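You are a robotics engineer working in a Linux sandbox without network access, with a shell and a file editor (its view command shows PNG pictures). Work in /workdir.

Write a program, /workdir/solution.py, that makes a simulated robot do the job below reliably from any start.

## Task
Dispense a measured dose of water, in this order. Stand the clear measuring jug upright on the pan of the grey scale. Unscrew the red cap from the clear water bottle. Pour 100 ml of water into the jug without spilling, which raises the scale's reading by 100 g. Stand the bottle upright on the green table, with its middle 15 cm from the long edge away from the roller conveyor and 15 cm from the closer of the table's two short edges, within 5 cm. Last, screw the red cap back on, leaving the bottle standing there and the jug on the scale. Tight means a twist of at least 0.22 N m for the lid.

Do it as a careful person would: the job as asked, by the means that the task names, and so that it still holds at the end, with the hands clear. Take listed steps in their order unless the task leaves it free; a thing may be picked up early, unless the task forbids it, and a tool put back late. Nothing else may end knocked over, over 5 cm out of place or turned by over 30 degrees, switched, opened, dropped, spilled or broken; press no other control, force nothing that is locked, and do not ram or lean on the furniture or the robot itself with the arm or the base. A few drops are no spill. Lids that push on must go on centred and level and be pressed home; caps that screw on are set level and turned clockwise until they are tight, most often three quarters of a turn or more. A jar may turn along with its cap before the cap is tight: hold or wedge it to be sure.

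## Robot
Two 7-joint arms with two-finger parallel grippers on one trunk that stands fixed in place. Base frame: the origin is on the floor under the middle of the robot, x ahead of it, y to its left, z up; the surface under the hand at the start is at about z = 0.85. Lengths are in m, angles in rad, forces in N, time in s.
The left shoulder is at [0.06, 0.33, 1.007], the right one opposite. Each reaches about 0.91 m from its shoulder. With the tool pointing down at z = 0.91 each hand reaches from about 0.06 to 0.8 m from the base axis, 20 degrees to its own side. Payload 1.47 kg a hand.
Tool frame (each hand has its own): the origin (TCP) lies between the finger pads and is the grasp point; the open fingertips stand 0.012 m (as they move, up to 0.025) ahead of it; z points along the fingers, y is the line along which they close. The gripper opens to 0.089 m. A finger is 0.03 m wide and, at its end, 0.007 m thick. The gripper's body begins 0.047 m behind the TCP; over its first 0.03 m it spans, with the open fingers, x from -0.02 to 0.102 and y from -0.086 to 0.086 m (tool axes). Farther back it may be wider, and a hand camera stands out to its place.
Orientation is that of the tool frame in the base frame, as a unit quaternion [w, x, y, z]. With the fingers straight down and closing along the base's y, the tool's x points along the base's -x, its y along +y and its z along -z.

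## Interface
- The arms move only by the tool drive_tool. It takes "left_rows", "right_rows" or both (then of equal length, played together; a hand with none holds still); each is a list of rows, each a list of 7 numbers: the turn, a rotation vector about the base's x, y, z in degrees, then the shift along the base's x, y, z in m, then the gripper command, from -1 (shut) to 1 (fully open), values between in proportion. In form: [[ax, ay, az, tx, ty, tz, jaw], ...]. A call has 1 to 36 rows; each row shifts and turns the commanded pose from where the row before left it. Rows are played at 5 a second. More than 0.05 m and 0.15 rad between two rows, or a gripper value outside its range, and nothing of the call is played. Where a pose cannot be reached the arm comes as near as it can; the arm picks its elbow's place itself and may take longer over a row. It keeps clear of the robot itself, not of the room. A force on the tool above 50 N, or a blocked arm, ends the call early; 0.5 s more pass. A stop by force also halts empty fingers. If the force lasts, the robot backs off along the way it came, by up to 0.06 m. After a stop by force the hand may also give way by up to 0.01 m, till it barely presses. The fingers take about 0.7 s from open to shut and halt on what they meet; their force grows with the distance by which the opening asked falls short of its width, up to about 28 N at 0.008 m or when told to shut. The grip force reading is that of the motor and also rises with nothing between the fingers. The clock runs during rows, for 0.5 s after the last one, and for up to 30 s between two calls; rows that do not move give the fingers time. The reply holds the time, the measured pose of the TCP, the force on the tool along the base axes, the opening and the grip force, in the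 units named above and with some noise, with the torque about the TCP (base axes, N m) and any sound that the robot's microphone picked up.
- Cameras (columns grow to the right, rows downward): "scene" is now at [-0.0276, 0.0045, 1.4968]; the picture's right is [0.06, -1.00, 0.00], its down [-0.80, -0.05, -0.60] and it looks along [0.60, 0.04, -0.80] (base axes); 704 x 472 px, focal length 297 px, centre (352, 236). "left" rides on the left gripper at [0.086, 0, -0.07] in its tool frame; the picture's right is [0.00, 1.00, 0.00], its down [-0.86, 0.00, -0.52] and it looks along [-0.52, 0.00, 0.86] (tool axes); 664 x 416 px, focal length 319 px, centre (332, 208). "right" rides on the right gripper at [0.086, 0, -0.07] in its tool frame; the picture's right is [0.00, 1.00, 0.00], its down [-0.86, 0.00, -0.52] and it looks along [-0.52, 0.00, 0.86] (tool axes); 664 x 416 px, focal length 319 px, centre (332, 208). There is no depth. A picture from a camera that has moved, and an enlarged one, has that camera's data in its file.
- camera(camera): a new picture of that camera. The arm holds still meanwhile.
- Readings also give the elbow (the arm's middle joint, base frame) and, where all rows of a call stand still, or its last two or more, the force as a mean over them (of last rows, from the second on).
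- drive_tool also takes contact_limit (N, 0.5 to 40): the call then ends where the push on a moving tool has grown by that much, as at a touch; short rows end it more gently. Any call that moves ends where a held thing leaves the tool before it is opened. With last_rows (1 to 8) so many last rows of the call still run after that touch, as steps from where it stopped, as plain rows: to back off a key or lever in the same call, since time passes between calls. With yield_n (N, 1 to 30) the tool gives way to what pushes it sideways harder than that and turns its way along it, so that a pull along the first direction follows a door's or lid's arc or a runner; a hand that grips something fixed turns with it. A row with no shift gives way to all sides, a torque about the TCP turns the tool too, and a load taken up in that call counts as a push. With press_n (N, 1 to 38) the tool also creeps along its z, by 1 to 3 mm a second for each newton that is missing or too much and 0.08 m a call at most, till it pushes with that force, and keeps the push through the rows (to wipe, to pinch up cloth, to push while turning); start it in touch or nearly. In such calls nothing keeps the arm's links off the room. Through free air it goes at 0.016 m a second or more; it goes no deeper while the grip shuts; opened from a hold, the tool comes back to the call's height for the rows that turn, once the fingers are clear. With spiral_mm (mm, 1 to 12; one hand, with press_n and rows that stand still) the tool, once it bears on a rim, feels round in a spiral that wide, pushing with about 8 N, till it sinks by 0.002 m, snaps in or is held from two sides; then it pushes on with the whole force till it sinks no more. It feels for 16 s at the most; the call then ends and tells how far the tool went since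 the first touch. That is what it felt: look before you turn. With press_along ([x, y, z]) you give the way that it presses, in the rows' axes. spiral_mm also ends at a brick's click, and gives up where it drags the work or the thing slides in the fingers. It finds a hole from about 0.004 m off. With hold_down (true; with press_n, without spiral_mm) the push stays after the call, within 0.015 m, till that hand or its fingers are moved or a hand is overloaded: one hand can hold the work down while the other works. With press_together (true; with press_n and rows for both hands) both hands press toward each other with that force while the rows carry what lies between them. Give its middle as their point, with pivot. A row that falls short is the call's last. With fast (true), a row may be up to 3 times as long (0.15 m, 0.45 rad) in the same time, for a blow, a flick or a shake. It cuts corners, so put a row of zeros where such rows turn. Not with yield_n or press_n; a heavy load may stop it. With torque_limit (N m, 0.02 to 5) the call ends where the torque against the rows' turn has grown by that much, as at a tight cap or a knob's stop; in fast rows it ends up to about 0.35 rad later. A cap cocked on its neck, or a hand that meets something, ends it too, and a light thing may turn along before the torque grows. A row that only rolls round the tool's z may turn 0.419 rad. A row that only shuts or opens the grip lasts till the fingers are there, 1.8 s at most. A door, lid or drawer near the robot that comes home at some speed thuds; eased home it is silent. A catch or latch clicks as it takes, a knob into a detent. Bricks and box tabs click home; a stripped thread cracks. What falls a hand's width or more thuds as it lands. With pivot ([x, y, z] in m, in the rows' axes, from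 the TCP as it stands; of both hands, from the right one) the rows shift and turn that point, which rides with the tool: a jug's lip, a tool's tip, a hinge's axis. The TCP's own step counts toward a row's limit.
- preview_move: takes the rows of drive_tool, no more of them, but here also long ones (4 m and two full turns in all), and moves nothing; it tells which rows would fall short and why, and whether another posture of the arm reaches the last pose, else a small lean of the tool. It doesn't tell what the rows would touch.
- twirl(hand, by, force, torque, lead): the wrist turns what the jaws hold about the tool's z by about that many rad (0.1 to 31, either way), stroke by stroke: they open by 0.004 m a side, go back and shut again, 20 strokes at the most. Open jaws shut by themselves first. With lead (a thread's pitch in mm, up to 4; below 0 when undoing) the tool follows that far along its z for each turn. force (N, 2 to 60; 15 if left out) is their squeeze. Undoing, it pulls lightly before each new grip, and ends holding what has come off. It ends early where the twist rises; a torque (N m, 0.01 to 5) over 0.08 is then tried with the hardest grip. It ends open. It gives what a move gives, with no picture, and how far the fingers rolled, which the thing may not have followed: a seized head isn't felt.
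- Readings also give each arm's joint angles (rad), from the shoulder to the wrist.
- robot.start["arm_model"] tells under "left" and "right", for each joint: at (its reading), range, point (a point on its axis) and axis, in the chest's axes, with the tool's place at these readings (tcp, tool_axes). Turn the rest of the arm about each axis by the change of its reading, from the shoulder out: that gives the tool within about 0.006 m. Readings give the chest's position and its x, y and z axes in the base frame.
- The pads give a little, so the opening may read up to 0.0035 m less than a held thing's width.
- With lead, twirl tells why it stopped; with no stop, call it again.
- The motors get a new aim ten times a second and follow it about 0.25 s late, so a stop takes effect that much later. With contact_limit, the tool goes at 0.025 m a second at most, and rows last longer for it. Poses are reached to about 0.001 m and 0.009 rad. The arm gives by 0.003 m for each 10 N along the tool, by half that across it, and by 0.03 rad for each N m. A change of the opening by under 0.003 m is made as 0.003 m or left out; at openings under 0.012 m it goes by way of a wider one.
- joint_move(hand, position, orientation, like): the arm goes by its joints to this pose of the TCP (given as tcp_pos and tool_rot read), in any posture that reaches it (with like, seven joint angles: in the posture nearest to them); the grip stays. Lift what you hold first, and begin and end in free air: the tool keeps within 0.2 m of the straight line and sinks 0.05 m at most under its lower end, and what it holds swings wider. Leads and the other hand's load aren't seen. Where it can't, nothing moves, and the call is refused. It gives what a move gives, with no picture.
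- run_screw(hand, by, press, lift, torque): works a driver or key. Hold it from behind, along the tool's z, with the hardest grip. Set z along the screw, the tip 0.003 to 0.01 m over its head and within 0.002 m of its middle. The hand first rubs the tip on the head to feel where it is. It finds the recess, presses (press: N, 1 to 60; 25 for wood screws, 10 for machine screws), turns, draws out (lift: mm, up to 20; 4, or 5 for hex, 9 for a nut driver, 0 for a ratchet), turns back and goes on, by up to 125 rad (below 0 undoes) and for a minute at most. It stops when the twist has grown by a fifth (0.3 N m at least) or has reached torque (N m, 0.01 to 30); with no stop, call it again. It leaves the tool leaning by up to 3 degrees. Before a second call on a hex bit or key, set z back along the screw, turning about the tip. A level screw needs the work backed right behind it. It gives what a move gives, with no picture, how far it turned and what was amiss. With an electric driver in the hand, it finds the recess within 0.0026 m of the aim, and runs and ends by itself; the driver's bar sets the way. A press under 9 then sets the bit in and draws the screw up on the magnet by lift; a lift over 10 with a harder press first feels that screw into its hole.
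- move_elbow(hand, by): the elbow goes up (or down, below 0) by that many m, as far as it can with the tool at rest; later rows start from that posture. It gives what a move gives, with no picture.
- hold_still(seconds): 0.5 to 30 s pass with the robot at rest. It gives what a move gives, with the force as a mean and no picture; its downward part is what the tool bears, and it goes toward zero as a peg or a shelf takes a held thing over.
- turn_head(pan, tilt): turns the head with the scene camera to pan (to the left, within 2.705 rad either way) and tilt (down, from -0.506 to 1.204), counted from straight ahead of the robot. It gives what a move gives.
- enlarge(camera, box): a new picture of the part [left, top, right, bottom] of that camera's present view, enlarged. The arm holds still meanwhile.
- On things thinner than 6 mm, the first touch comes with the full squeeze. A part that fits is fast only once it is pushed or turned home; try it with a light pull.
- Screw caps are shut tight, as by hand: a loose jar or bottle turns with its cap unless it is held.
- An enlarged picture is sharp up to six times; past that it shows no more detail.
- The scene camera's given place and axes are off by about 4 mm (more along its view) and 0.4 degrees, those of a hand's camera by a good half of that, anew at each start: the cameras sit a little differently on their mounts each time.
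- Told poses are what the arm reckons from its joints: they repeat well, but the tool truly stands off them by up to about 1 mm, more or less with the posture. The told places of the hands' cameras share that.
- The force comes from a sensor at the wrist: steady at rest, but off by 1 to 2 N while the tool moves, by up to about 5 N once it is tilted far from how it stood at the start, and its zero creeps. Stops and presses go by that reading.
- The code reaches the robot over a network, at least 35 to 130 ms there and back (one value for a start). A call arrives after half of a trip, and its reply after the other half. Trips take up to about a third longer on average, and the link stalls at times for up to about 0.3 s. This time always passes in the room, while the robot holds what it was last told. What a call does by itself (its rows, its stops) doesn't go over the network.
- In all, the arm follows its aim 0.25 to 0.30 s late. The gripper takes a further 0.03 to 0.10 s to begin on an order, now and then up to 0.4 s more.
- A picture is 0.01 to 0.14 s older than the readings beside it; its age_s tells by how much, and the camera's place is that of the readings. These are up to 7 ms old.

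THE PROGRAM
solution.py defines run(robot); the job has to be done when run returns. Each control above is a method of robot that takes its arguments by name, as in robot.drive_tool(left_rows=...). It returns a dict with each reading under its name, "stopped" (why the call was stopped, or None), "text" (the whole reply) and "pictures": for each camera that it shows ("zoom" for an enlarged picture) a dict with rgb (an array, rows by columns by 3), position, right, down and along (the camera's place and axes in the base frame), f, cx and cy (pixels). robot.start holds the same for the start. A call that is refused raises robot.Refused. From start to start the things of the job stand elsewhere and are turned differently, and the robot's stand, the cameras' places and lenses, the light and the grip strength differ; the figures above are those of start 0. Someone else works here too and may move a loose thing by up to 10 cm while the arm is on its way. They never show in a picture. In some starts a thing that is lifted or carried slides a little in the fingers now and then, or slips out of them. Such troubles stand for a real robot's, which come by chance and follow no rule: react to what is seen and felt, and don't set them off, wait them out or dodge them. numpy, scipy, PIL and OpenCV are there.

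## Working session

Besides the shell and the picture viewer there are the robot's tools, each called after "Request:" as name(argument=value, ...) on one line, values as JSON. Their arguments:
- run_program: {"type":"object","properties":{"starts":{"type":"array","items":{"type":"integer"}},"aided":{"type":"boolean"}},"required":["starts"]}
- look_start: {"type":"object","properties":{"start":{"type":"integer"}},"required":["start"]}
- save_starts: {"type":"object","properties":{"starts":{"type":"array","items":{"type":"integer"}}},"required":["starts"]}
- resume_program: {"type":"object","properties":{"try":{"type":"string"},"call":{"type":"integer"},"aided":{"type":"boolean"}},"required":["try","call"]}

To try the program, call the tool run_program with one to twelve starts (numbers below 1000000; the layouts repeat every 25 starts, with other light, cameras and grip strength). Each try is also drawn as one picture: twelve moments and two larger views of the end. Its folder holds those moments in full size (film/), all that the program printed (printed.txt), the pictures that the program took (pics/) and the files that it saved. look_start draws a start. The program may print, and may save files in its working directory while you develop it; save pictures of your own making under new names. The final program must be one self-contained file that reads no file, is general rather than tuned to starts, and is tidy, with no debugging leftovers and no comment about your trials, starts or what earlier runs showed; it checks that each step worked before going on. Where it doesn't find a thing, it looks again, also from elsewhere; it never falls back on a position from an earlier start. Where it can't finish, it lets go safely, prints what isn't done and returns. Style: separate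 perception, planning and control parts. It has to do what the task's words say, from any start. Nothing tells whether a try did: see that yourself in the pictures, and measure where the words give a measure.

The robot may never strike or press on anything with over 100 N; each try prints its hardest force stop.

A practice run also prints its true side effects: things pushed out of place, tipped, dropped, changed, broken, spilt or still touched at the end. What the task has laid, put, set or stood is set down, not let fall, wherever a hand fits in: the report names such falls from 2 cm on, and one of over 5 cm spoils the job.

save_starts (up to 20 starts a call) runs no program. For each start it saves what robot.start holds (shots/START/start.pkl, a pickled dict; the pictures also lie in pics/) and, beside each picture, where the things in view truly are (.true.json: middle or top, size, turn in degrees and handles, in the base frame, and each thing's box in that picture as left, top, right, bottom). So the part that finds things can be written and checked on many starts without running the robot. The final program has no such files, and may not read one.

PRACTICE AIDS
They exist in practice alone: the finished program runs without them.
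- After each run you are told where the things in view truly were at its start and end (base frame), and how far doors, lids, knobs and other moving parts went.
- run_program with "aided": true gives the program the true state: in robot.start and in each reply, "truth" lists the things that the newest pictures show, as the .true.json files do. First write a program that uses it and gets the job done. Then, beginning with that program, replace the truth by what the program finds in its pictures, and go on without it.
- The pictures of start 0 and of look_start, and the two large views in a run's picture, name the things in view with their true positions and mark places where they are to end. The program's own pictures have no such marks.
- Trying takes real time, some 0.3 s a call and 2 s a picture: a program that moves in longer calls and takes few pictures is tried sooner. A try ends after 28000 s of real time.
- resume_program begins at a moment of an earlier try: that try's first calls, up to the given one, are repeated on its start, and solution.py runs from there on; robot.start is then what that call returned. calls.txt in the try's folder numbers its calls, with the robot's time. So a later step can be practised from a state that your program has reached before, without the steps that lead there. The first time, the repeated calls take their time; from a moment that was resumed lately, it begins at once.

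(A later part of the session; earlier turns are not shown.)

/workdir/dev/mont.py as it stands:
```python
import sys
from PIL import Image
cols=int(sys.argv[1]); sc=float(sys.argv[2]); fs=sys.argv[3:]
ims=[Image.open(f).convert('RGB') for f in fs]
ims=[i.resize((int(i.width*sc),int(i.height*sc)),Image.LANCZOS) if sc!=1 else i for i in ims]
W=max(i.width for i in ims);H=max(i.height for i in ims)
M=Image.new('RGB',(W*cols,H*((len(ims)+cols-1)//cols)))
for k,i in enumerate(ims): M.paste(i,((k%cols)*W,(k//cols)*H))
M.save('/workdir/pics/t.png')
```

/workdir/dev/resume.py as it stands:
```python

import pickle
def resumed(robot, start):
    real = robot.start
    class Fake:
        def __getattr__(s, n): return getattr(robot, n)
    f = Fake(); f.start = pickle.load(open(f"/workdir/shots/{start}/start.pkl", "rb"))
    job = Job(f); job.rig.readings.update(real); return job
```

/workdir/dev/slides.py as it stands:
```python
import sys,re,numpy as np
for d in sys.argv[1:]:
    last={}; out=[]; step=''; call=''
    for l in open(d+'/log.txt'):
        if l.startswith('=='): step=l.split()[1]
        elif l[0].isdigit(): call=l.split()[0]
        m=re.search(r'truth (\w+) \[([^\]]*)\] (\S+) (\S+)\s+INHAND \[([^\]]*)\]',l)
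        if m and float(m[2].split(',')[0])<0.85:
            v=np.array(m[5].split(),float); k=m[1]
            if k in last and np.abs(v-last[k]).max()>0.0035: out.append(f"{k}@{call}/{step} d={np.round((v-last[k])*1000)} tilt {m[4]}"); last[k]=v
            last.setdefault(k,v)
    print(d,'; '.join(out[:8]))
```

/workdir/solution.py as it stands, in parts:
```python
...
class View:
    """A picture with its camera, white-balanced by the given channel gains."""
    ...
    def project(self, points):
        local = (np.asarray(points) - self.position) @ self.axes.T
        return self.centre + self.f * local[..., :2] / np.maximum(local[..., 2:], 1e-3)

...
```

```bash
cd /workdir; for r in 111 107 106 103; do echo $r; grep DASH runs/023_start$r/log.txt | awk '{printf "%s/%s>%s ", $2,$3,$8}'; echo; done; sed -n '/== carry_jug/,/== withdraw/p' runs/023_start111/log.txt | grep -v "hold_still" | sed 's/ q\[[^]]*\]//' | cut -c1-170 | head -50; grep REST runs/023_start103/log.txt | cut -c9- | tr -s ' ' | tr '\n' ';'
```

```text
111
75.89/3.0s>100.0 77.47/3.0s>100.0 78.77/3.0s>100.0 79.95/3.0s>100.0 81.00/3.0s>96.0 82.01/3.0s>71.0 82.01/3.0s>60.0 82.60/3.0s>48.0 83.08/3.0s>34.0 83.08/3.0s>23.0 83.08/2.9s>21.0 83.29/2.6s>17.0 83.46/2.1s>13.0 83.46/1.6s>11.0 83.63/1.4s>7.0 83.63/0.9s>6.0 83.80/0.8s>3.0 83.80/0.4s>2.0 83.80/0.4s>0.0 
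107
77.68/3.0s>100.0 78.93/3.0s>100.0 80.10/3.0s>100.0 81.14/3.0s>85.0 82.03/3.0s>59.0 82.03/3.0s>55.0 82.58/3.0s>39.0 82.58/3.0s>33.0 82.91/3.0s>21.0 82.91/2.6s>19.0 83.10/2.4s>14.0 83.10/1.8s>12.0 83.27/1.5s>6.0 83.27/0.8s>5.0 83.44/0.6s>3.0 83.44/0.4s>1.0 
106
75.89/3.0s>100.0 77.47/3.0s>100.0 78.77/3.0s>100.0 79.95/3.0s>100.0 81.00/3.0s>99.0 82.04/3.0s>81.0 82.04/3.0s>71.0 82.74/3.0s>58.0 83.32/3.0s>40.0 83.32/3.0s>30.0 83.62/3.0s>23.0 83.85/2.9s>15.0 83.85/1.9s>12.0 83.85/1.5s>10.0 84.02/1.2s>6.0 84.02/0.8s>5.0 84.19/0.6s>3.0 84.19/0.4s>2.0 84.19/0.4s>1.0 
103
79.98/3.0s>100.0 81.03/3.0s>100.0 82.07/3.0s>100.0 83.07/3.0s>100.0 84.06/3.0s>90.0 84.95/3.0s>72.0 84.95/3.0s>61.0 85.55/3.0s>47.0 86.02/3.0s>31.0 86.02/3.0s>22.0 86.02/2.8s>18.0 86.20/2.2s>15.0 86.37/1.9s>10.0 86.37/1.2s>8.0 86.37/1.0s>6.0 86.37/0.8s>4.0 86.37/0.5s>4.0 86.54/0.5s>3.0 86.54/0.4s>1.0 
== carry_jug
26 t=43.0 drive_tool left_rows=5 | [0.4255, 0.2853, 1.0114] F[0.3, 0.0, -1.7] T[0.08, 0.0, 0.01] w0.0059
      truth jug [0.402, 0.229, 0.963] -51.0 1  INHAND [0.0071 0.0556 0.054 ]
    REST left jug [ 0.37 -0.08 -1.74]
    REST left jug [ 0.36 -0.07 -1.76]
29 t=47.8 drive_tool left_rows=4 contact_limit=3.0 | [0.4576, 0.2621, 1.0109] F[0.3, -0.1, -1.7] T[0.1, 0.02, 0.0] w0.0059
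      truth jug [0.436, 0.205, 0.963] -50.0 1  INHAND [0.008  0.0556 0.0535]
      truth jug [0.436, 0.205, 0.962] -50.0 0  INHAND [0.0079 0.0558 0.054 ]
    REST left jug [ 0.11 -0.02 -1.62]
31 t=51.0 drive_tool left_rows=4 contact_limit=3.0 | [0.4889, 0.2389, 1.0111] F[0.1, -0.1, -1.6] T[0.1, -0.01, -0.01] w0.0059
      truth jug [0.468, 0.182, 0.962] -49.0 0  INHAND [0.0074 0.0556 0.0542]
    REST left jug [ 0.15 -0.2  -1.59]
33 t=54.2 drive_tool left_rows=4 contact_limit=3.0 | [0.5207, 0.2158, 1.0107] F[0.1, 0.0, -1.6] T[0.08, -0.02, 0.01] w0.0059
      truth jug [0.501, 0.158, 0.962] -48.0 0  INHAND [0.0078 0.0558 0.0541]
    REST left jug [ 0.07 -0.04 -1.66]
35 t=57.4 drive_tool left_rows=4 contact_limit=3.0 | [0.5524, 0.1918, 1.0111] F[0.3, -0.1, -1.1] T[0.09, 0.02, 0.0] w0.0059
      truth jug [0.534, 0.134, 0.963] -47.0 1  INHAND [0.0075 0.0553 0.0536]
      truth jug [0.534, 0.134, 0.962] -47.0 1  INHAND [0.0078 0.0555 0.0544]
    REST left jug [ 0.26 -0.08 -1.43]
37 t=60.6 drive_tool left_rows=4 contact_limit=3.0 | [0.5838, 0.1692, 1.0111] F[0.3, -0.1, -1.4] T[0.09, 0.02, 0.0] w0.0059
      truth jug [0.567, 0.111, 0.963] -46.0 1  INHAND [0.008  0.0551 0.0537]
      truth jug [0.566, 0.111, 0.963] -46.0 1  INHAND [0.0075 0.0558 0.0534]
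    REST left jug [ 0.22 -0.08 -1.55]
39 t=63.9 drive_tool left_rows=4 contact_limit=3.0 | [0.6154, 0.146, 1.0105] F[0.4, -0.1, -1.5] T[0.1, 0.02, 0.01] w0.0059
      truth jug [0.599, 0.088, 0.962] -45.0 0  INHAND [0.0073 0.0553 0.0536]
    REST left jug [ 0.18 -0.17 -1.62]
41 t=67.1 drive_tool left_rows=4 contact_limit=3.0 | [0.6465, 0.1229, 1.011] F[0.1, -0.2, -1.5] T[0.11, 0.0, 0.02] w0.0059
      truth jug [0.631, 0.064, 0.962] -44.0 0  INHAND [0.0074 0.0557 0.0543]
    REST left jug [ 0.18 -0.14 -1.63]
43 t=70.3 drive_tool left_rows=4 contact_limit=3.0 | [0.6779, 0.1002, 1.0101] F[0.0, 0.0, -2.0] T[0.09, 0.0, 0.0] w0.0052
      truth jug [0.666, 0.04, 0.962] -41.0 3  INHAND [0.01   0.0555 0.0538]
    REST left jug [ 0.21 -0.17 -1.32]
45 t=None enlarge camera=scene box=[272, 153, 378, 259]
      truth jug [0.666, 0.039, 0.962] -41.0 3  INHAND [0.0096 0.0556 0.0544]
    find_scale -> S(P([0.6556 0.0701 0.85  ] z[0. 0. 1.] yaw 90 tilt 0) q=0.81)
== lower
46 t=73.7 drive_tool left_rows=10 contact_limit=3.0 | [0.6789, 0.0993, 0.9917] F[-0.1, 0.1, -1.1] T[0.07, 0.03, -0.01] w0.0052 {'stopped': "stopped in row 8 (left hand): 
      truth jug [0.667, 0.039, 0.943] -41.0 3  INHAND [0.0099 0.0556 0.0544]
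      truth pan [0.65, 0.052, 0.868] -180.0 None 
47 t=75.1 drive_tool left_rows=3 | [0.679, 0.0993, 0.9916] F[0.0, -0.1, 0.0] T[0.02, 0.01, 0.01] w0.0422
      truth jug [0.67, 0.04, 0.94] -39.0 0 
== withdraw
 left None [0.37 0.22 0.36]; left jug [ 0.37 0.36 -0.98]; left jug [ 0.39 0.34 -0.99]; left jug [ 0.32 0.4 -1.39]; left jug [ 0.33 0.21 -1.44]; left jug [ 0.05 0.24 -1.23]; left jug [ 0.01 0.26 -1.49]; left jug [ 0.03 0.05 -1.75]; left jug [-0.19 0.14 -2.08]; left jug [-0.29 0.09 -2.24]; left jug [-0.34 -0.04 -2.42]; left None [-0.47 -0.1 -0.54]; left jug [-0.29 -0.06 -2.12]; left jug [-0.3 -0.07 -2.13]; left jug [-0.31 0.21 -1.98]; left jug [-0.04 -0.04 -1.99]; left jug [-0.18 0.02 -1.69]; left jug [-0.08 0.22 -1.77]; left jug [-0.35 0.01 -1.85]; left jug [-0.05 0.11 -1.77]; left jug [ 0.09 0.15 -1.72]; left jug [-0.14 0.04 -1.59]; left None [-0.36 -0.12 -0.35]; right None [-0.33 -0.03 -0.26]; left bottle [-0.03 0.07 -5.16]; left bottle [-0.03 0.06 -5.14]; left bottle [ 0.04 0.18 -5. ]; left bottle [ 0.08 -0.14 -4.89]; left bottle [-0.19 -0.15 -5.03]; left bottle [-0.19 0.18 -5.12]; left bottle [-0.21 0.17 -5.14]; left bottle [-0.16 0.05 -4.99]; left bottle [-0.28 0.02 -5.2 ]; left bottle [-0.14 0. -5.13]; left bottle [-0.04 0.02 -5.11]; left bottle [-0.34 -0.05 -3.98]; left bottle [-0.36 -0.05 -3.98]; left bottle [-0.19 -0.29 -4.17]; left bottle [-0.16 -0.05 -4.01]; left bottle [-0.27 -0.07 -3.97]; left bottle [-0.17 0.05 -4.46]; left bottle [-0.1 -0.06 -4.47]; left bottle [-0.36 -0.29 -4.16]; left bottle [-0.28 -0.38 -4.36]; left bottle [-0.2 -0.37 -4.26]; left None [-0.32 -0.3 -0.65];
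```

Request:
run_program(starts=[112,113,114,115,116,117,118,119,120,121,122,123], aided=true)

```text
start 112: the program ran to its end; ended at 605 s after 346 calls; force stops 0; side effects: none; picture: runs/024_start112/film.png
truly, at the start (base frame, m): measuring jug middle [0.429, 0.183, 0.922], turned 103.0 degrees; kitchen scale pan top [0.65, 0.052, 0.868], turned 180.0 degrees; deionised water bottle middle [0.414, -0.15, 0.971], turned 124.0 degrees; deburring table top [0.45, 0.18, 0.85], turned 180.0 degrees; lid middle [0.414, -0.15, 1.085], turned 124.0 degrees
truly, at the end (base frame, m): measuring jug middle [0.637, 0.058, 0.94], turned 152.0 degrees; kitchen scale pan top [0.65, 0.052, 0.868], turned 180.0 degrees; deionised water bottle middle [0.441, -0.147, 0.971], turned 119.0 degrees; deburring table top [0.45, 0.18, 0.85], turned 180.0 degrees; lid middle [0.441, -0.147, 1.086], turned 22.0 degrees
truly, parts that move: kitchen scale tare button slides from 0 (shut) to 2 (open) mm: -0 at the start, -0 to -0 on the way, -0 at the end; abrasive disc turns from 0 (shut) to 360 (open) degrees: 0 at the start, 0 to 0 on the way, 0 at the end; deburrer switch turns from 0 (shut) to 60 (open) degrees: 0 at the start, 0 to 0 on the way, 0 at the end
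Trying again: the bottle has slipped or met something.
Poured 99 g.
All steps are done.

start 113: the program ran to its end; ended at 477 s after 293 calls; force stops 0; side effects: none; picture: runs/024_start113/film.png
truly, at the start (base frame, m): measuring jug middle [0.455, 0.203, 0.922], turned -176.0 degrees; kitchen scale pan top [0.65, 0.052, 0.868], turned 180.0 degrees; deionised water bottle middle [0.395, -0.02, 0.971], turned -77.0 degrees; deburring table top [0.45, 0.18, 0.85], turned -180.0 degrees; lid middle [0.395, -0.02, 1.085], turned -77.0 degrees
truly, at the end (base frame, m): measuring jug middle [0.642, 0.047, 0.94], turned -177.0 degrees; kitchen scale pan top [0.65, 0.052, 0.868], turned -180.0 degrees; deionised water bottle middle [0.435, -0.157, 0.971], turned -93.0 degrees; deburring table top [0.45, 0.18, 0.85], turned -180.0 degrees; lid middle [0.435, -0.157, 1.086], turned 173.0 degrees
truly, parts that move: kitchen scale tare button slides from 0 (shut) to 2 (open) mm: -0 at the start, -0 to -0 on the way, -0 at the end; abrasive disc turns from 0 (shut) to 360 (open) degrees: 0 at the start, 0 to 0 on the way, 0 at the end; deburrer switch turns from 0 (shut) to 60 (open) degrees: 0 at the start, 0 to 0 on the way, 0 at the end
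Poured 100 g.
All steps are done.

start 114: the program ran to its end; ended at 504 s after 292 calls; force stops 0; side effects: none; picture: runs/024_start114/film.png
truly, at the start (base frame, m): measuring jug middle [0.496, 0.166, 0.922], turned 48.0 degrees; kitchen scale pan top [0.7, 0.052, 0.868], turned 180.0 degrees; deionised water bottle middle [0.454, -0.219, 0.971], turned -18.0 degrees; deburring table top [0.5, 0.18, 0.85], turned 180.0 degrees; lid middle [0.454, -0.219, 1.085], turned -18.0 degrees
truly, at the end (base frame, m): measuring jug middle [0.706, 0.057, 0.94], turned 30.0 degrees; kitchen scale pan top [0.7, 0.052, 0.868], turned 180.0 degrees; deionised water bottle middle [0.491, -0.153, 0.971], turned -12.0 degrees; deburring table top [0.5, 0.18, 0.85], turned 180.0 degrees; lid middle [0.491, -0.153, 1.086], turned -120.0 degrees
truly, parts that move: kitchen scale tare button slides from 0 (shut) to 2 (open) mm: -0 at the start, -0 to -0 on the way, -0 at the end; abrasive disc turns from 0 (shut) to 360 (open) degrees: 0 at the start, 0 to 0 on the way, 0 at the end
Poured 100 g.
All steps are done.

start 115: the program ran to its end; ended at 573 s after 335 calls; force stops 0; side effects: none; picture: runs/024_start115/film.png
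truly, at the start (base frame, m): measuring jug middle [0.492, 0.174, 0.922], turned 13.0 degrees; kitchen scale pan top [0.6, -0.048, 0.868], turned 180.0 degrees; deionised water bottle middle [0.344, -0.045, 0.971], turned 96.0 degrees; deburring table top [0.4, 0.08, 0.85], turned -180.0 degrees; lid middle [0.344, -0.045, 1.085], turned 95.0 degrees
truly, at the end (base frame, m): measuring jug middle [0.622, -0.049, 0.94], turned -9.0 degrees; kitchen scale pan top [0.6, -0.048, 0.868], turned -180.0 degrees; deionised water bottle middle [0.391, -0.249, 0.971], turned 82.0 degrees; deburring table top [0.4, 0.08, 0.85], turned -180.0 degrees; lid middle [0.391, -0.249, 1.086], turned -18.0 degrees; silver tube sample middle [0.441, 0.348, 0.87], turned -83.0 degrees; silver tube sample middle [0.48, 0.443, 0.87], turned -92.0 degrees
truly, parts that move: kitchen scale tare button slides from 0 (shut) to 2 (open) mm: -0 at the start, -0 to -0 on the way, -0 at the end; abrasive disc turns from 0 (shut) to 360 (open) degrees: 0 at the start, 0 to 0 on the way, 0 at the end; deburrer switch turns from 0 (shut) to 60 (open) degrees: 0 at the start, 0 to 0 on the way, 0 at the end
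Trying again: the bottle doesn't hang on the left hand.
Poured 99 g.
All steps are done.

start 116: the program ran to its end; ended at 460 s after 275 calls; force stops 0; side effects: none; picture: runs/024_start116/film.png
truly, at the start (base frame, m): measuring jug middle [0.368, 0.047, 0.922], turned -165.0 degrees; kitchen scale pan top [0.65, 0.002, 0.868], turned 180.0 degrees; deionised water bottle middle [0.426, -0.21, 0.971], turned 144.0 degrees; deburring table top [0.45, 0.13, 0.85], turned 180.0 degrees; lid middle [0.426, -0.21, 1.085], turned 144.0 degrees; kitchen scale tare button middle [0.595, 0.106, 0.869], slid to -0.0 (shut 0.0, open 0.002); kitchen scale middle [0.65, 0.02, 0.859], turned 180.0 degrees
truly, at the end (base frame, m): measuring jug middle [0.642, 0.005, 0.94], turned 175.0 degrees; kitchen scale pan top [0.65, 0.002, 0.868], turned 180.0 degrees; deionised water bottle middle [0.434, -0.203, 0.971], turned 141.0 degrees; deburring table top [0.45, 0.13, 0.85], turned 180.0 degrees; lid middle [0.434, -0.203, 1.086], turned 39.0 degrees
truly, parts that move: kitchen scale tare button slides from 0 (shut) to 2 (open) mm: -0 at the start, -0 to -0 on the way, -0 at the end; abrasive disc turns from 0 (shut) to 360 (open) degrees: 0 at the start, 0 to 0 on the way, 0 at the end
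Poured 99 g.
All steps are done.

start 117: the program ran to its end; ended at 510 s after 295 calls; force stops 0; side effects: none; picture: runs/024_start117/film.png
truly, at the start (base frame, m): measuring jug middle [0.35, 0.09, 0.922], turned -158.0 degrees; kitchen scale pan top [0.6, 0.052, 0.868], turned 180.0 degrees; deionised water bottle middle [0.391, -0.079, 0.971], turned -58.0 degrees; deburring table top [0.4, 0.18, 0.85], turned 180.0 degrees; lid middle [0.391, -0.079, 1.085], turned -58.0 degrees
truly, at the end (base frame, m): measuring jug middle [0.604, 0.055, 0.94], turned -166.0 degrees; kitchen scale pan top [0.6, 0.052, 0.868], turned 180.0 degrees; deionised water bottle middle [0.397, -0.154, 0.971], turned -65.0 degrees; deburring table top [0.4, 0.18, 0.85], turned 180.0 degrees; lid middle [0.397, -0.154, 1.086], turned -164.0 degrees; silver tube sample middle [0.441, 0.448, 0.87], turned -83.0 degrees
truly, parts that move: kitchen scale tare button slides from 0 (shut) to 2 (open) mm: -0 at the start, -0 to -0 on the way, -0 at the end; abrasive disc turns from 0 (shut) to 360 (open) degrees: 0 at the start, 0 to 0 on the way, 0 at the end; deburrer switch turns from 0 (shut) to 60 (open) degrees: 0 at the start, 0 to 0 on the way, 0 at the end
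Poured 99 g.
All steps are done.

start 118: the program ran to its end; ended at 517 s after 290 calls; force stops 0; side effects: none; picture: runs/024_start118/film.png
truly, at the start (base frame, m): measuring jug middle [0.38, 0.24, 0.922], turned -156.0 degrees; kitchen scale pan top [0.65, 0.002, 0.868], turned 180.0 degrees; deionised water bottle middle [0.432, -0.128, 0.971], turned -162.0 degrees; deburring table top [0.45, 0.13, 0.85], turned -180.0 degrees; lid middle [0.432, -0.128, 1.085], turned -162.0 degrees
truly, at the end (base frame, m): measuring jug middle [0.64, 0.011, 0.94], turned 166.0 degrees; kitchen scale pan top [0.65, 0.002, 0.868], turned -180.0 degrees; deionised water bottle middle [0.444, -0.202, 0.971], turned -165.0 degrees; deburring table top [0.45, 0.13, 0.85], turned -180.0 degrees; lid middle [0.444, -0.202, 1.086], turned 90.0 degrees
truly, parts that move: kitchen scale tare button slides from 0 (shut) to 2 (open) mm: -0 at the start, -0 to -0 on the way, -0 at the end; abrasive disc turns from 0 (shut) to 360 (open) degrees: 0 at the start, 0 to 0 on the way, 0 at the end
Poured 99 g.
All steps are done.

start 119: the program ran to its end; ended at 588 s after 338 calls; force stops 0; side effects: none; picture: runs/024_start119/film.png
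truly, at the start (base frame, m): measuring jug middle [0.424, 0.098, 0.922], turned -125.0 degrees; kitchen scale pan top [0.65, -0.048, 0.868], turned 180.0 degrees; deionised water bottle middle [0.484, -0.147, 0.971], turned 4.0 degrees; deburring table top [0.45, 0.08, 0.85], turned 180.0 degrees; lid middle [0.484, -0.147, 1.085], turned 4.0 degrees
truly, at the end (base frame, m): measuring jug middle [0.645, -0.061, 0.94], turned -151.0 degrees; kitchen scale pan top [0.65, -0.048, 0.868], turned 180.0 degrees; deionised water bottle middle [0.441, -0.253, 0.971], turned -13.0 degrees; deburring table top [0.45, 0.08, 0.85], turned 180.0 degrees; lid middle [0.441, -0.253, 1.086], turned -113.0 degrees
truly, parts that move: kitchen scale tare button slides from 0 (shut) to 2 (open) mm: -0 at the start, -0 to -0 on the way, -0 at the end; abrasive disc turns from 0 (shut) to 360 (open) degrees: 0 at the start, 0 to 0 on the way, 0 at the end; deburrer switch turns from 0 (shut) to 60 (open) degrees: 0 at the start, 0 to 0 on the way, 0 at the end
Trying again: the bottle has slipped or met something.
Poured 99 g.
All steps are done.

start 120: the program ran to its end; ended at 515 s after 292 calls; force stops 0; side effects: none; picture: runs/024_start120/film.png
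truly, at the start (base frame, m): measuring jug middle [0.427, 0.136, 0.922], turned 27.0 degrees; kitchen scale pan top [0.7, 0.002, 0.868], turned 180.0 degrees; deionised water bottle middle [0.427, -0.219, 0.971], turned -46.0 degrees; deburring table top [0.5, 0.13, 0.85], turned 180.0 degrees; lid middle [0.427, -0.219, 1.085], turned -46.0 degrees; kitchen scale tare button middle [0.645, 0.106, 0.869], slid to -0.0 (shut 0.0, open 0.002); kitchen scale middle [0.7, 0.02, 0.859], turned 180.0 degrees
truly, at the end (base frame, m): measuring jug middle [0.704, 0.007, 0.94], turned 29.0 degrees; kitchen scale pan top [0.7, 0.002, 0.868], turned 180.0 degrees; deionised water bottle middle [0.487, -0.202, 0.971], turned -39.0 degrees; deburring table top [0.5, 0.13, 0.85], turned 180.0 degrees; lid middle [0.487, -0.202, 1.086], turned -152.0 degrees
truly, parts that move: kitchen scale tare button slides from 0 (shut) to 2 (open) mm: -0 at the start, -0 to -0 on the way, -0 at the end; abrasive disc turns from 0 (shut) to 360 (open) degrees: 0 at the start, 0 to 0 on the way, 0 at the end
Poured 100 g.
All steps are done.

start 121: the program ran to its end; ended at 489 s after 290 calls; force stops 0; side effects: none; picture: runs/024_start121/film.png
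truly, at the start (base frame, m): measuring jug middle [0.407, 0.203, 0.922], turned -8.0 degrees; kitchen scale pan top [0.65, -0.048, 0.868], turned 180.0 degrees; deionised water bottle middle [0.464, -0.25, 0.971], turned -15.0 degrees; deburring table top [0.45, 0.08, 0.85], turned 180.0 degrees; lid middle [0.464, -0.25, 1.085], turned -15.0 degrees; kitchen scale tare button middle [0.595, 0.056, 0.869], slid to -0.0 (shut 0.0, open 0.002); silver tube sample middle [0.491, 0.348, 0.87], turned -83.0 degrees
truly, at the end (base frame, m): measuring jug middle [0.654, -0.051, 0.94], turned -17.0 degrees; kitchen scale pan top [0.65, -0.048, 0.868], turned 180.0 degrees; deionised water bottle middle [0.438, -0.236, 0.971], turned -11.0 degrees; deburring table top [0.45, 0.08, 0.85], turned 180.0 degrees; lid middle [0.438, -0.236, 1.086], turned -115.0 degrees
truly, parts that move: kitchen scale tare button slides from 0 (shut) to 2 (open) mm: -0 at the start, -0 to -0 on the way, -0 at the end; deburrer switch turns from 0 (shut) to 60 (open) degrees: 0 at the start, 0 to 0 on the way, 0 at the end; abrasive disc turns from 0 (shut) to 360 (open) degrees: 0 at the start, 0 to 0 on the way, 0 at the end
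Poured 100 g.
All steps are done.

start 122: the program ran to its end; ended at 484 s after 283 calls; force stops 0; side effects: none; picture: runs/024_start122/film.png
truly, at the start (base frame, m): measuring jug middle [0.573, 0.248, 0.922], turned 42.0 degrees; kitchen scale pan top [0.7, 0.002, 0.868], turned 180.0 degrees; deionised water bottle middle [0.531, -0.191, 0.971], turned 108.0 degrees; deburring table top [0.5, 0.13, 0.85], turned 180.0 degrees; lid middle [0.531, -0.191, 1.085], turned 108.0 degrees
truly, at the end (base frame, m): measuring jug middle [0.723, 0.009, 0.94], turned 30.0 degrees; kitchen scale pan top [0.7, 0.002, 0.868], turned 180.0 degrees; deionised water bottle middle [0.499, -0.211, 0.971], turned 105.0 degrees; deburring table top [0.5, 0.13, 0.85], turned 180.0 degrees; lid middle [0.499, -0.211, 1.086], turned -2.0 degrees
truly, parts that move: kitchen scale tare button slides from 0 (shut) to 2 (open) mm: -0 at the start, -0 to -0 on the way, -0 at the end; deburrer switch turns from 0 (shut) to 60 (open) degrees: 0 at the start, 0 to 0 on the way, 0 at the end; abrasive disc turns from 0 (shut) to 360 (open) degrees: 0 at the start, 0 to 0 on the way, 0 at the end
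Poured 100 g.
All steps are done.

start 123: the program ran to its end; ended at 520 s after 308 calls; force stops 0; side effects: none; picture: runs/024_start123/film.png
truly, at the start (base frame, m): measuring jug middle [0.39, 0.076, 0.922], turned 147.0 degrees; kitchen scale pan top [0.6, -0.048, 0.868], turned 180.0 degrees; deionised water bottle middle [0.458, -0.1, 0.971], turned -78.0 degrees; deburring table top [0.4, 0.08, 0.85], turned -180.0 degrees; lid middle [0.458, -0.1, 1.085], turned -78.0 degrees; kitchen scale tare button middle [0.545, 0.056, 0.869], slid to -0.0 (shut 0.0, open 0.002)
truly, at the end (base frame, m): measuring jug middle [0.591, -0.04, 0.94], turned 149.0 degrees; kitchen scale pan top [0.6, -0.048, 0.868], turned -180.0 degrees; deionised water bottle middle [0.398, -0.256, 0.971], turned -91.0 degrees; deburring table top [0.4, 0.08, 0.85], turned -180.0 degrees; lid middle [0.398, -0.256, 1.086], turned 165.0 degrees; silver tube sample middle [0.441, 0.348, 0.87], turned -83.0 degrees; silver tube sample middle [0.48, 0.443, 0.87], turned -92.0 degrees
truly, parts that move: kitchen scale tare button slides from 0 (shut) to 2 (open) mm: -0 at the start, -0 to -0 on the way, -0 at the end; abrasive disc turns from 0 (shut) to 360 (open) degrees: 0 at the start, 0 to 0 on the way, 0 at the end; deburrer switch turns from 0 (shut) to 60 (open) degrees: 0 at the start, 0 to 0 on the way, 0 at the end
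Poured 99 g.
All steps are done.
```

```bash
cd /workdir; for r in 112 115 119; do echo "#### $r"; grep -B14 -A12 -m1 "exception in carry_bottle" runs/024_start$r/log.txt | grep -v "hold_still\|truth cap" | sed 's/ q\[[^]]*\]//' | cut -c1-160; done; python dev/slides.py runs/024* runs/023* | awk 'NF>1' | cut -c1-400
```

```text
#### 112
105 t=198.7 drive_tool left_rows=4 | [0.416, -0.1516, 0.9891] F[-0.6, -3.3, -4.8] T[0.1, 0.14, 0.5] w0.0751
      truth bottle [0.415, -0.15, 0.996] 124.0 0  INHAND [-0.0067  0.0011 -0.0023]
      truth bottle [0.415, -0.151, 0.996] 124.0 0  INHAND [-0.0068  0.0002 -0.0018]
    REST left bottle [-0.71 -3.52 -4.68]
      truth bottle [0.415, -0.15, 0.996] 124.0 0  INHAND [-0.0067  0.0011 -0.0022]
    REST left bottle [-0.71 -3.51 -4.69]
108 t=203.1 drive_tool left_rows=3 contact_limit=3.0 | [0.4409, -0.148, 0.9891] F[-1.0, -3.4, -5.0] T[0.1, 0.12, 0.54] w0.0751
      truth bottle [0.44, -0.147, 0.996] 126.0 0  INHAND [-0.0067  0.0006 -0.0019]
    REST left bottle [-0.84 -3.4  -4.67]
110 t=206.2 drive_tool left_rows=3 contact_limit=3.0 | [0.465, -0.1463, 0.9896] F[-0.7, -3.3, -4.4] T[0.11, 0.19, 0.51] w0.0749 {'stopped': "stopped in row 3 (l
      truth bottle [0.464, -0.145, 0.993] 124.0 0  INHAND [-0.0032  0.0009 -0.0017]
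== exception in carry_bottle Setback('the bottle has slipped or met something')
== exception in pour Setback('the bottle has slipped or met something')
== clear_up
== free_hands
== withdraw
111 t=208.4 joint_move hand=right | [0.2797, -0.4605, 1.2702] F[0.6, 0.3, -0.2] T[-0.04, 0.11, -0.01] w0.0341
      truth bottle [0.463, -0.145, 0.993] 124.0 0  INHAND [-0.0034  0.0006 -0.0021]
113 t=211.8 drive_tool left_rows=16 contact_limit=3.0 | [0.4644, -0.1457, 0.968] F[-0.3, -3.7, -2.3] T[0.08, 0.22, 0.55] w0.0749 {'stopped': "stopped in row 8 (
      truth bottle [0.463, -0.145, 0.972] 124.0 0  INHAND [-0.0038  0.0002 -0.002 ]
114 t=213.2 drive_tool left_rows=3 | [0.4644, -0.1457, 0.9679] F[-0.7, -3.4, 1.3] T[0.11, 0.19, 0.52] w0.0889
#### 115
    read_display -> 160
103 t=None enlarge camera=right box=[304, 109, 374, 179]
    read_display -> 160
== watch_scale -> 160
== confirm_jug
104 t=None enlarge camera=right box=[305, 67, 505, 268]
    find_upright_jug -> S(P([ 0.6105 -0.0474  0.868 ] z[0. 0. 1.] yaw -9 tilt 0) q=0.69)
== confirm_jug -> P([ 0.6105 -0.0474  0.868 ] z[0. 0. 1.] yaw -9 tilt 0)
== carry_bottle
105 t=195.0 drive_tool left_rows=4 | [0.3462, -0.0461, 0.9938] F[1.1, 1.5, 1.9] T[0.01, 0.03, -0.08] w0.0757
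      truth bottle [0.347, -0.046, 0.972] 94.0 1  INHAND [0.0216 0.0004 0.0029]
    REST left bottle [1.65 1.41 3.46]
== exception in carry_bottle Setback("the bottle doesn't hang on the left hand")
== exception in pour Setback("the bottle doesn't hang on the left hand")
== clear_up
== free_hands
== withdraw
107 t=198.9 joint_move hand=right | [0.2799, -0.4601, 1.27] F[0.4, 0.4, -0.2] T[-0.05, 0.06, 0.02] w0.034
109 t=201.0 drive_tool left_rows=15 contact_limit=3.0 | [0.3463, -0.046, 0.9936] F[1.7, 0.9, 1.4] T[0.02, 0.03, -0.02] w0.0757 {'stopped': "stopped in row 2 (le
110 t=202.3 drive_tool left_rows=3 | [0.3451, -0.0459, 0.9937] F[1.4, 0.0, 0.4] T[0.04, 0.06, -0.06] w0.0888
      truth bottle [0.348, -0.044, 0.971] 95.0 0 
== withdraw
#### 119
    find_upright_jug -> S(P([ 0.6593 -0.0547  0.868 ] z[0. 0. 1.] yaw -150 tilt 0) q=0.73)
== confirm_jug -> P([ 0.6593 -0.0547  0.868 ] z[0. 0. 1.] yaw -150 tilt 0)
== carry_bottle
105 t=197.5 drive_tool left_rows=4 | [0.4831, -0.1463, 0.9917] F[0.3, -0.3, -6.3] T[-0.01, -0.05, 0.01] w0.0743
      truth bottle [0.484, -0.148, 0.997] 3.0 0  INHAND [-0.0054 -0.0013  0.0008]
    REST left bottle [ 0.2  -0.24 -6.37]
    REST left bottle [ 0.2  -0.27 -6.36]
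108 t=202.1 drive_tool left_rows=3 contact_limit=3.0 | [0.4883, -0.1676, 0.9927] F[0.0, -1.1, -0.4] T[-0.01, -0.05, 0.02] w0.0756 {'stopped': "stopped in row 3 
      truth bottle [0.491, -0.171, 0.972] -2.0 0  INHAND [ 0.0202 -0.0025  0.0056]
== exception in carry_bottle Setback('the bottle has slipped or met something')
== exception in pour Setback('the bottle has slipped or met something')
== clear_up
== free_hands
== withdraw
109 t=204.6 joint_move hand=right | [0.2801, -0.4601, 1.2701] F[0.1, -0.1, -0.1] T[0.02, 0.0, 0.0] w0.0344
      truth bottle [0.492, -0.171, 0.971] -1.0 0  INHAND [ 0.0213 -0.002   0.0065]
      truth bottle [0.492, -0.171, 0.972] -1.0 0  INHAND [ 0.0203 -0.002   0.0064]
111 t=206.8 drive_tool left_rows=15 contact_limit=3.0 | [0.4883, -0.168, 0.9928] F[0.0, -0.8, 0.8] T[0.02, -0.22, -0.02] w0.0732 {'stopped': "stopped in row 2 (
112 t=208.2 drive_tool left_rows=3 | [0.4885, -0.1677, 0.9926] F[-0.1, -0.1, -0.4] T[-0.01, -0.08, 0.01] w0.0888
runs/024_start112 cap@97/watch_scale d=[-0.  1. -4.] tilt 35; cap@111/withdraw d=[ 1. -1. -4.] tilt 0; cap@152/watch_scale d=[-1.  1. -5.] tilt 36; bottle@160/carry_bottle d=[24. -0.  5.] tilt 1; cap@308/sight_neck d=[-0. -2. -5.] tilt 1
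runs/024_start113 jug@36/carry_jug d=[ 2. -1.  4.] tilt 4; bottle@118/carry_bottle d=[ 5. -1. -0.] tilt 1; cap@253/sight_neck d=[ -1.   1. -10.] tilt 2
runs/024_start115 jug@37/carry_jug d=[2. 1. 4.] tilt 3; bottle@105/carry_bottle d=[28.  1.  4.] tilt 1; bottle@141/grip_bottle d=[-29.  -1.  -4.] tilt 0; cap@145/sight_neck d=[-1.  0. -4.] tilt 0
runs/024_start116 jug@29/carry_jug d=[1. 0. 4.] tilt 4
runs/024_start119 bottle@108/carry_bottle d=[26. -1.  5.] tilt 0; bottle@143/grip_bottle d=[-26.   1.  -4.] tilt 0; bottle@196/confirm_jug d=[ 6.  2. -2.] tilt 75
runs/024_start121 bottle@225/confirm_jug d=[10. -0. -1.] tilt 4; bottle@249/grip_bottle d=[1. 0. 8.] tilt 1
runs/023_start103 jug@63/pinch_jug d=[ 18. 101.   2.] tilt 1
```

```bash
cd /workdir; f(){ sed -n "/^$2 t=/,/^$3 t=/p" runs/024_start$1/log.txt | grep -v "hold_still\|truth cap\|enlarge\|read_disp" | sed 's/ q\[[^]]*\]//' | cut -c1-150; }; f 112 157 178; echo; grep DASH runs/024_start112/log.txt | awk '{printf "%s/%s>%s ", $2,$3,$8}'; echo; echo ---- 121;  f 121 220 252 | grep -v REST
```

```text
== watch_scale -> 160
== confirm_jug
    find_upright_jug -> S(P([0.6524 0.052  0.868 ] z[0. 0. 1.] yaw 151 tilt 0) q=0.61)
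== confirm_jug -> P([0.6524 0.052  0.868 ] z[0. 0. 1.] yaw 151 tilt 0)
== carry_bottle
160 t=287.7 drive_tool left_rows=4 | [0.463, -0.1447, 0.9898] F[-0.7, -3.2, -4.7] T[0.11, 0.17, 0.5] w0.0749
      truth bottle [0.464, -0.144, 0.972] 124.0 1  INHAND [0.0176 0.0008 0.0028]
      truth bottle [0.464, -0.144, 0.973] 124.0 1  INHAND [0.0171 0.0008 0.0025]
    REST left bottle [-0.54 -3.29 -4.57]
    REST left bottle [-0.55 -3.35 -4.61]
163 t=291.9 drive_tool left_rows=2 contact_limit=3.0 | [0.4831, -0.1423, 0.9909] F[-0.9, -3.1, -4.6] T[0.1, 0.19, 0.5] w0.0749
      truth bottle [0.484, -0.142, 0.973] 125.0 1  INHAND [0.0177 0.0004 0.0028]
    REST left bottle [-0.74 -3.4  -4.53]
165 t=294.6 drive_tool left_rows=2 contact_limit=3.0 | [0.5022, -0.1406, 0.9898] F[-0.5, -3.3, -4.4] T[0.11, 0.21, 0.52] w0.0749
      truth bottle [0.503, -0.14, 0.972] 126.0 1  INHAND [0.0176 0.0006 0.0027]
      truth bottle [0.503, -0.14, 0.973] 126.0 1  INHAND [0.0169 0.0006 0.0027]
    REST left bottle [-0.67 -3.34 -4.43]
167 t=297.2 drive_tool left_rows=2 contact_limit=3.0 | [0.5212, -0.1382, 0.9909] F[-0.8, -3.3, -4.8] T[0.09, 0.16, 0.52] w0.0749
      truth bottle [0.522, -0.137, 0.973] 127.0 1  INHAND [0.0177 0.0012 0.0025]
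      truth bottle [0.522, -0.138, 0.973] 127.0 1  INHAND [0.0174 0.0003 0.0027]
    REST left bottle [-0.78 -3.31 -4.47]
169 t=299.8 drive_tool left_rows=2 contact_limit=3.0 | [0.5405, -0.1356, 0.9902] F[-0.6, -3.4, -4.7] T[0.09, 0.17, 0.52] w0.0749
      truth bottle [0.541, -0.135, 0.973] 128.0 1  INHAND [0.017  0.0005 0.0024]
    REST left bottle [-0.74 -3.36 -4.46]
171 t=302.4 drive_tool left_rows=2 contact_limit=3.0 | [0.5594, -0.1336, 0.9909] F[-0.7, -3.4, -4.6] T[0.1, 0.18, 0.54] w0.0749
      truth bottle [0.56, -0.133, 0.973] 129.0 1  INHAND [0.0177 0.0005 0.0026]
      truth bottle [0.561, -0.133, 0.973] 129.0 1  INHAND [0.0172 0.0009 0.0033]
    REST left bottle [-0.79 -3.32 -4.55]
173 t=304.9 drive_tool left_rows=2 contact_limit=3.0 | [0.5791, -0.1319, 0.9903] F[-0.9, -3.5, -4.7] T[0.09, 0.17, 0.55] w0.0749
      truth bottle [0.58, -0.131, 0.973] 130.0 1  INHAND [0.0171 0.0009 0.0027]
    REST left bottle [-0.65 -3.2  -4.54]
175 t=307.7 drive_tool left_rows=2 contact_limit=3.0 | [0.5978, -0.1291, 0.9902] F[-0.5, -3.2, -4.4] T[0.09, 0.22, 0.5] w0.0749
      truth bottle [0.599, -0.128, 0.973] 131.0 1  INHAND [0.017  0.0011 0.003 ]
      truth bottle [0.598, -0.129, 0.973] 131.0 1  INHAND [0.0172 0.0001 0.0025]
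    REST left bottle [-0.77 -3.19 -4.58]
177 t=310.3 drive_tool left_rows=2 contact_limit=3.0 | [0.6175, -0.1269, 0.9905] F[-0.7, -3.0, -4.6] T[0.08, 0.17, 0.48] w0.0749
      truth bottle [0.618, -0.126, 0.973] 132.0 1  INHAND [0.0174 0.0007 0.0024]

75.40/3.0s>100.0 77.11/3.0s>100.0 78.50/3.0s>100.0 79.68/3.0s>100.0 80.76/3.0s>100.0 81.80/3.0s>84.0 82.65/3.0s>68.0 83.33/3.0s>49.0 83.33/3.0s>44.0 83.76/3.0s>28.0 83.76/3.0s>17.0 83.76/2.1s>16.0 83.93/2.0s>13.0 84.10/1.6s>9.0 84.10/1.1s>7.0 84.10/0.9s>4.0 84.10/0.5s>3.0 84.10/0.4s>2.0 84.10/0.4s>2.0 84.27/0.4s>1.0 
---- 121
220 t=354.4 drive_tool left_rows=6 | [0.5912, -0.1837, 1.0547] F[-0.2, -1.3, -4.1] T[0.1, -0.1, 0.19] w0.0729
      truth bottle [0.592, -0.181, 1.055] -15.0 84  INHAND [-0.0028  0.     -0.0004]
      truth bottle [0.593, -0.181, 1.056] -15.0 84  INHAND [-0.0028 -0.0003  0.0005]
    DASH 87.25 0.4s kept 307 -> missing 0.0
225 t=363.2 drive_tool left_rows=25 | [0.5795, -0.22, 0.9951] F[0.0, -0.9, -4.3] T[-0.02, -0.05, 0.15] w0.0729
      truth bottle [0.579, -0.219, 0.99] -4.0 4  INHAND [ 0.0052  0.0007 -0.0003]
== stand_bottle
== hold_bottle
== carry_bottle
226 t=364.2 drive_tool left_rows=1 | [0.5795, -0.2204, 0.9935] F[-0.1, -1.0, -4.4] T[-0.04, -0.07, 0.17] w0.0729
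      truth bottle [0.579, -0.219, 0.989] -4.0 4  INHAND [ 0.0046  0.0011 -0.0005]
229 t=368.1 drive_tool left_rows=2 contact_limit=3.0 | [0.5613, -0.2222, 0.9936] F[0.0, -0.9, -4.4] T[-0.04, -0.07, 0.14] w0.0729
      truth bottle [0.561, -0.221, 0.989] -5.0 4  INHAND [ 0.0047  0.0009 -0.0003]
231 t=370.4 drive_tool left_rows=2 contact_limit=3.0 | [0.5426, -0.2234, 0.9936] F[-0.2, -0.9, -4.3] T[-0.02, -0.04, 0.16] w0.0729
      truth bottle [0.543, -0.222, 0.989] -6.0 4  INHAND [0.0046 0.0014 0.0003]
233 t=372.8 drive_tool left_rows=2 contact_limit=3.0 | [0.5234, -0.2253, 0.9942] F[-0.1, -0.9, -4.4] T[-0.02, -0.07, 0.14] w0.0729
      truth bottle [0.524, -0.224, 0.989] -7.0 4  INHAND [0.0052 0.0013 0.0005]
235 t=375.2 drive_tool left_rows=2 contact_limit=3.0 | [0.5055, -0.2271, 0.994] F[0.0, -1.1, -4.1] T[-0.02, -0.02, 0.15] w0.0729
      truth bottle [0.505, -0.226, 0.989] -8.0 4  INHAND [ 0.0051  0.0007 -0.0004]
237 t=377.5 drive_tool left_rows=2 contact_limit=3.0 | [0.487, -0.2288, 0.9934] F[-0.1, -1.0, -4.4] T[-0.02, -0.07, 0.16] w0.0729
      truth bottle [0.487, -0.227, 0.988] -9.0 4  INHAND [ 0.0055  0.0016 -0.0002]
      truth bottle [0.487, -0.227, 0.989] -9.0 4  INHAND [ 0.0051  0.0013 -0.0003]
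239 t=379.9 drive_tool left_rows=2 contact_limit=3.0 | [0.4683, -0.2306, 0.9934] F[-0.2, -1.0, -4.4] T[-0.02, -0.06, 0.17] w0.0729
      truth bottle [0.468, -0.229, 0.988] -10.0 3  INHAND [ 0.0055  0.0013 -0.0004]
      truth bottle [0.469, -0.229, 0.989] -10.0 3  INHAND [0.0048 0.0011 0.0001]
241 t=382.2 drive_tool left_rows=2 contact_limit=3.0 | [0.4496, -0.233, 0.9937] F[-0.1, -1.1, -4.1] T[-0.02, -0.04, 0.16] w0.0729
      truth bottle [0.45, -0.231, 0.989] -11.0 3  INHAND [ 0.0048  0.0019 -0.    ]
      truth bottle [0.45, -0.232, 0.989] -11.0 3  INHAND [0.0046 0.0009 0.0002]
243 t=384.6 drive_tool left_rows=2 contact_limit=3.0 | [0.4311, -0.234, 0.9943] F[0.2, -1.1, -3.9] T[0.0, 0.0, 0.16] w0.0729
      truth bottle [0.431, -0.233, 0.989] -12.0 4  INHAND [ 0.0053  0.0008 -0.    ]
      truth bottle [0.431, -0.233, 0.989] -12.0 3  INHAND [ 0.005   0.0007 -0.0003]
== carry_bottle -> 366.7278287461774
== lower
245 t=387.5 drive_tool left_rows=10 contact_limit=3.0 | [0.4306, -0.2347, 0.9778] F[0.0, -1.0, -3.0] T[-0.03, -0.02, 0.15] w0.0729 {'stopped': "stoppe
      truth bottle [0.431, -0.233, 0.973] -12.0 4  INHAND [0.0048 0.0016 0.    ]
246 t=389.1 drive_tool left_rows=3 | [0.431, -0.2336, 0.9781] F[-0.1, -1.1, -0.3] T[-0.02, -0.03, 0.16] w0.0884
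      truth bottle [0.439, -0.235, 0.971] -10.0 0 
== grip_bottle
249 t=393.9 drive_tool left_rows=4 | [0.4312, -0.234, 0.979] F[0.0, 0.2, 2.2] T[-0.07, -0.03, 0.13] w0.0729
      truth bottle [0.438, -0.236, 0.972] -11.0 1  INHAND [0.0064 0.0011 0.0075]
== sight_neck
250 t=396.9 joint_move hand=right | [0.433, -0.2322, 1.2144] F[0.3, 0.4, -0.4] T[-0.08, 0.06, 0.0] w0.034
252 t=399.0 drive_tool right_rows=2 | [0.4334, -0.2314, 1.1638] F[0.0, 0.4, 0.1] T[-0.1, 0.01, 0.0] w0.034
```

```bash
cd /workdir; grep -n "drive_tool left" runs/024_start112/log.txt | sed -n '/^[0-9]*:1[78][0-9] /p' | sed 's/ q\[[^]]*\]//' | cut -c1-100 | tail -4; grep -n " 3[123][0-9]\.[0-9] s" runs/024_start112/calls.txt | tail -12;  cat > dev/x6.py <<'EOF'

def run(robot):
    for name in ("right", "scene"):
        r = robot.camera(camera=name)
    v = View(robot.camera(camera="right")["pictures"]["right"])
    u = v.project([0.652, 0.0, 1.06]); robot.enlarge(camera="right", box=[int(u[0]-90), int(u[1]-90), int(u[0]+90), int(u[1]+90)])
    v = View(r["pictures"]["scene"])
    u = v.project([0.652, 0.0, 1.06]); robot.enlarge(camera="scene", box=[int(u[0]-45), int(u[1]-45), int(u[0]+45), int(u[1]+45)])
EOF
cat dev/parts/*.py dev/resume.py dev/x6.py > solution.py
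```

```text
352:177 t=310.3 drive_tool left_rows=2 contact_limit=3.0 | [0.6175, -0.1269, 0.9905] F[-0.7, -3.0, -
361:180 t=316.8 drive_tool left_rows=22 | [0.6246, -0.0883, 1.0374] F[-0.7, -3.4, -4.5] T[0.4, 0.14,
363:181 t=321.8 drive_tool left_rows=21 | [0.6244, -0.0896, 1.0393] F[-0.6, -3.9, -4.3] T[0.41, 0.17
372:186 t=330.3 drive_tool left_rows=21 | [0.6242, -0.0907, 1.0405] F[-0.7, -3.5, -4.6] T[0.39, 0.12
180:180 316.8 s drive_tool
181:181 321.8 s drive_tool
182:182 323.4 s hold_still
183:183 323.6 s enlarge
184:184 325.3 s hold_still
185:185 325.4 s enlarge
186:186 330.3 s drive_tool
187:187 331.9 s hold_still
188:188 332.1 s enlarge
189:189 333.7 s hold_still
190:190 333.8 s enlarge
191:191 338.9 s drive_tool
```

Request:
resume_program(try="024_start112", call=180, aided=true)

```text
start 112: the program ran to its end; ended at 316 s after 5 calls; force stops 0; side effects: white spirit tipped; white spirit is still touched; white spirit/cap is still touched; picture: runs/025_start112/film.png
truly, at the start (base frame, m): measuring jug middle [0.429, 0.183, 0.922], turned 103.0 degrees; kitchen scale pan top [0.65, 0.052, 0.868], turned 180.0 degrees; deionised water bottle middle [0.414, -0.15, 0.971], turned 124.0 degrees; deburring table top [0.45, 0.18, 0.85], turned 180.0 degrees; lid middle [0.414, -0.15, 1.085], turned 124.0 degrees
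truly, at the end (base frame, m): measuring jug middle [0.637, 0.058, 0.94], turned 152.0 degrees; kitchen scale pan top [0.65, 0.052, 0.868], turned 180.0 degrees; deionised water bottle middle [0.623, -0.103, 1.031], turned 153.0 degrees; deburring table top [0.45, 0.18, 0.85], turned 180.0 degrees; lid middle [0.509, 0.056, 1.257], turned -17.0 degrees; kitchen scale middle [0.65, 0.07, 0.859], turned 180.0 degrees; silver tube sample middle [0.89, -0.035, 0.958], turned 180.0 degrees; kitchen scale tare button middle [0.595, 0.156, 0.869], slid to -0.0 (shut 0.0, open 0.002); lid middle [0.92, -0.19, 1.065], turned -90.0 degrees; motor oil bottle middle [0.92, -0.19, 0.961], turned -90.0 degrees
truly, parts that move: kitchen scale tare button slides from 0 (shut) to 2 (open) mm: -0 at the start, -0 to -0 on the way, -0 at the end; abrasive disc turns from 0 (shut) to 360 (open) degrees: 0 at the start, 0 to 0 on the way, 0 at the end; deburrer switch turns from 0 (shut) to 60 (open) degrees: 0 at the start, 0 to 0 on the way, 0 at the end
```

```bash
cd /workdir; P=$(ls -d runs/025*)/pics; ls $P; python dev/mont.py 2 0.9 $P/*right.png $(ls $P/*zoom.png)
```

```text
213_right.json
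213_right.png
214_scene.json
214_scene.png
215_right.json
215_right.png
216_zoom.json
216_zoom.png
217_zoom.json
217_zoom.png
```

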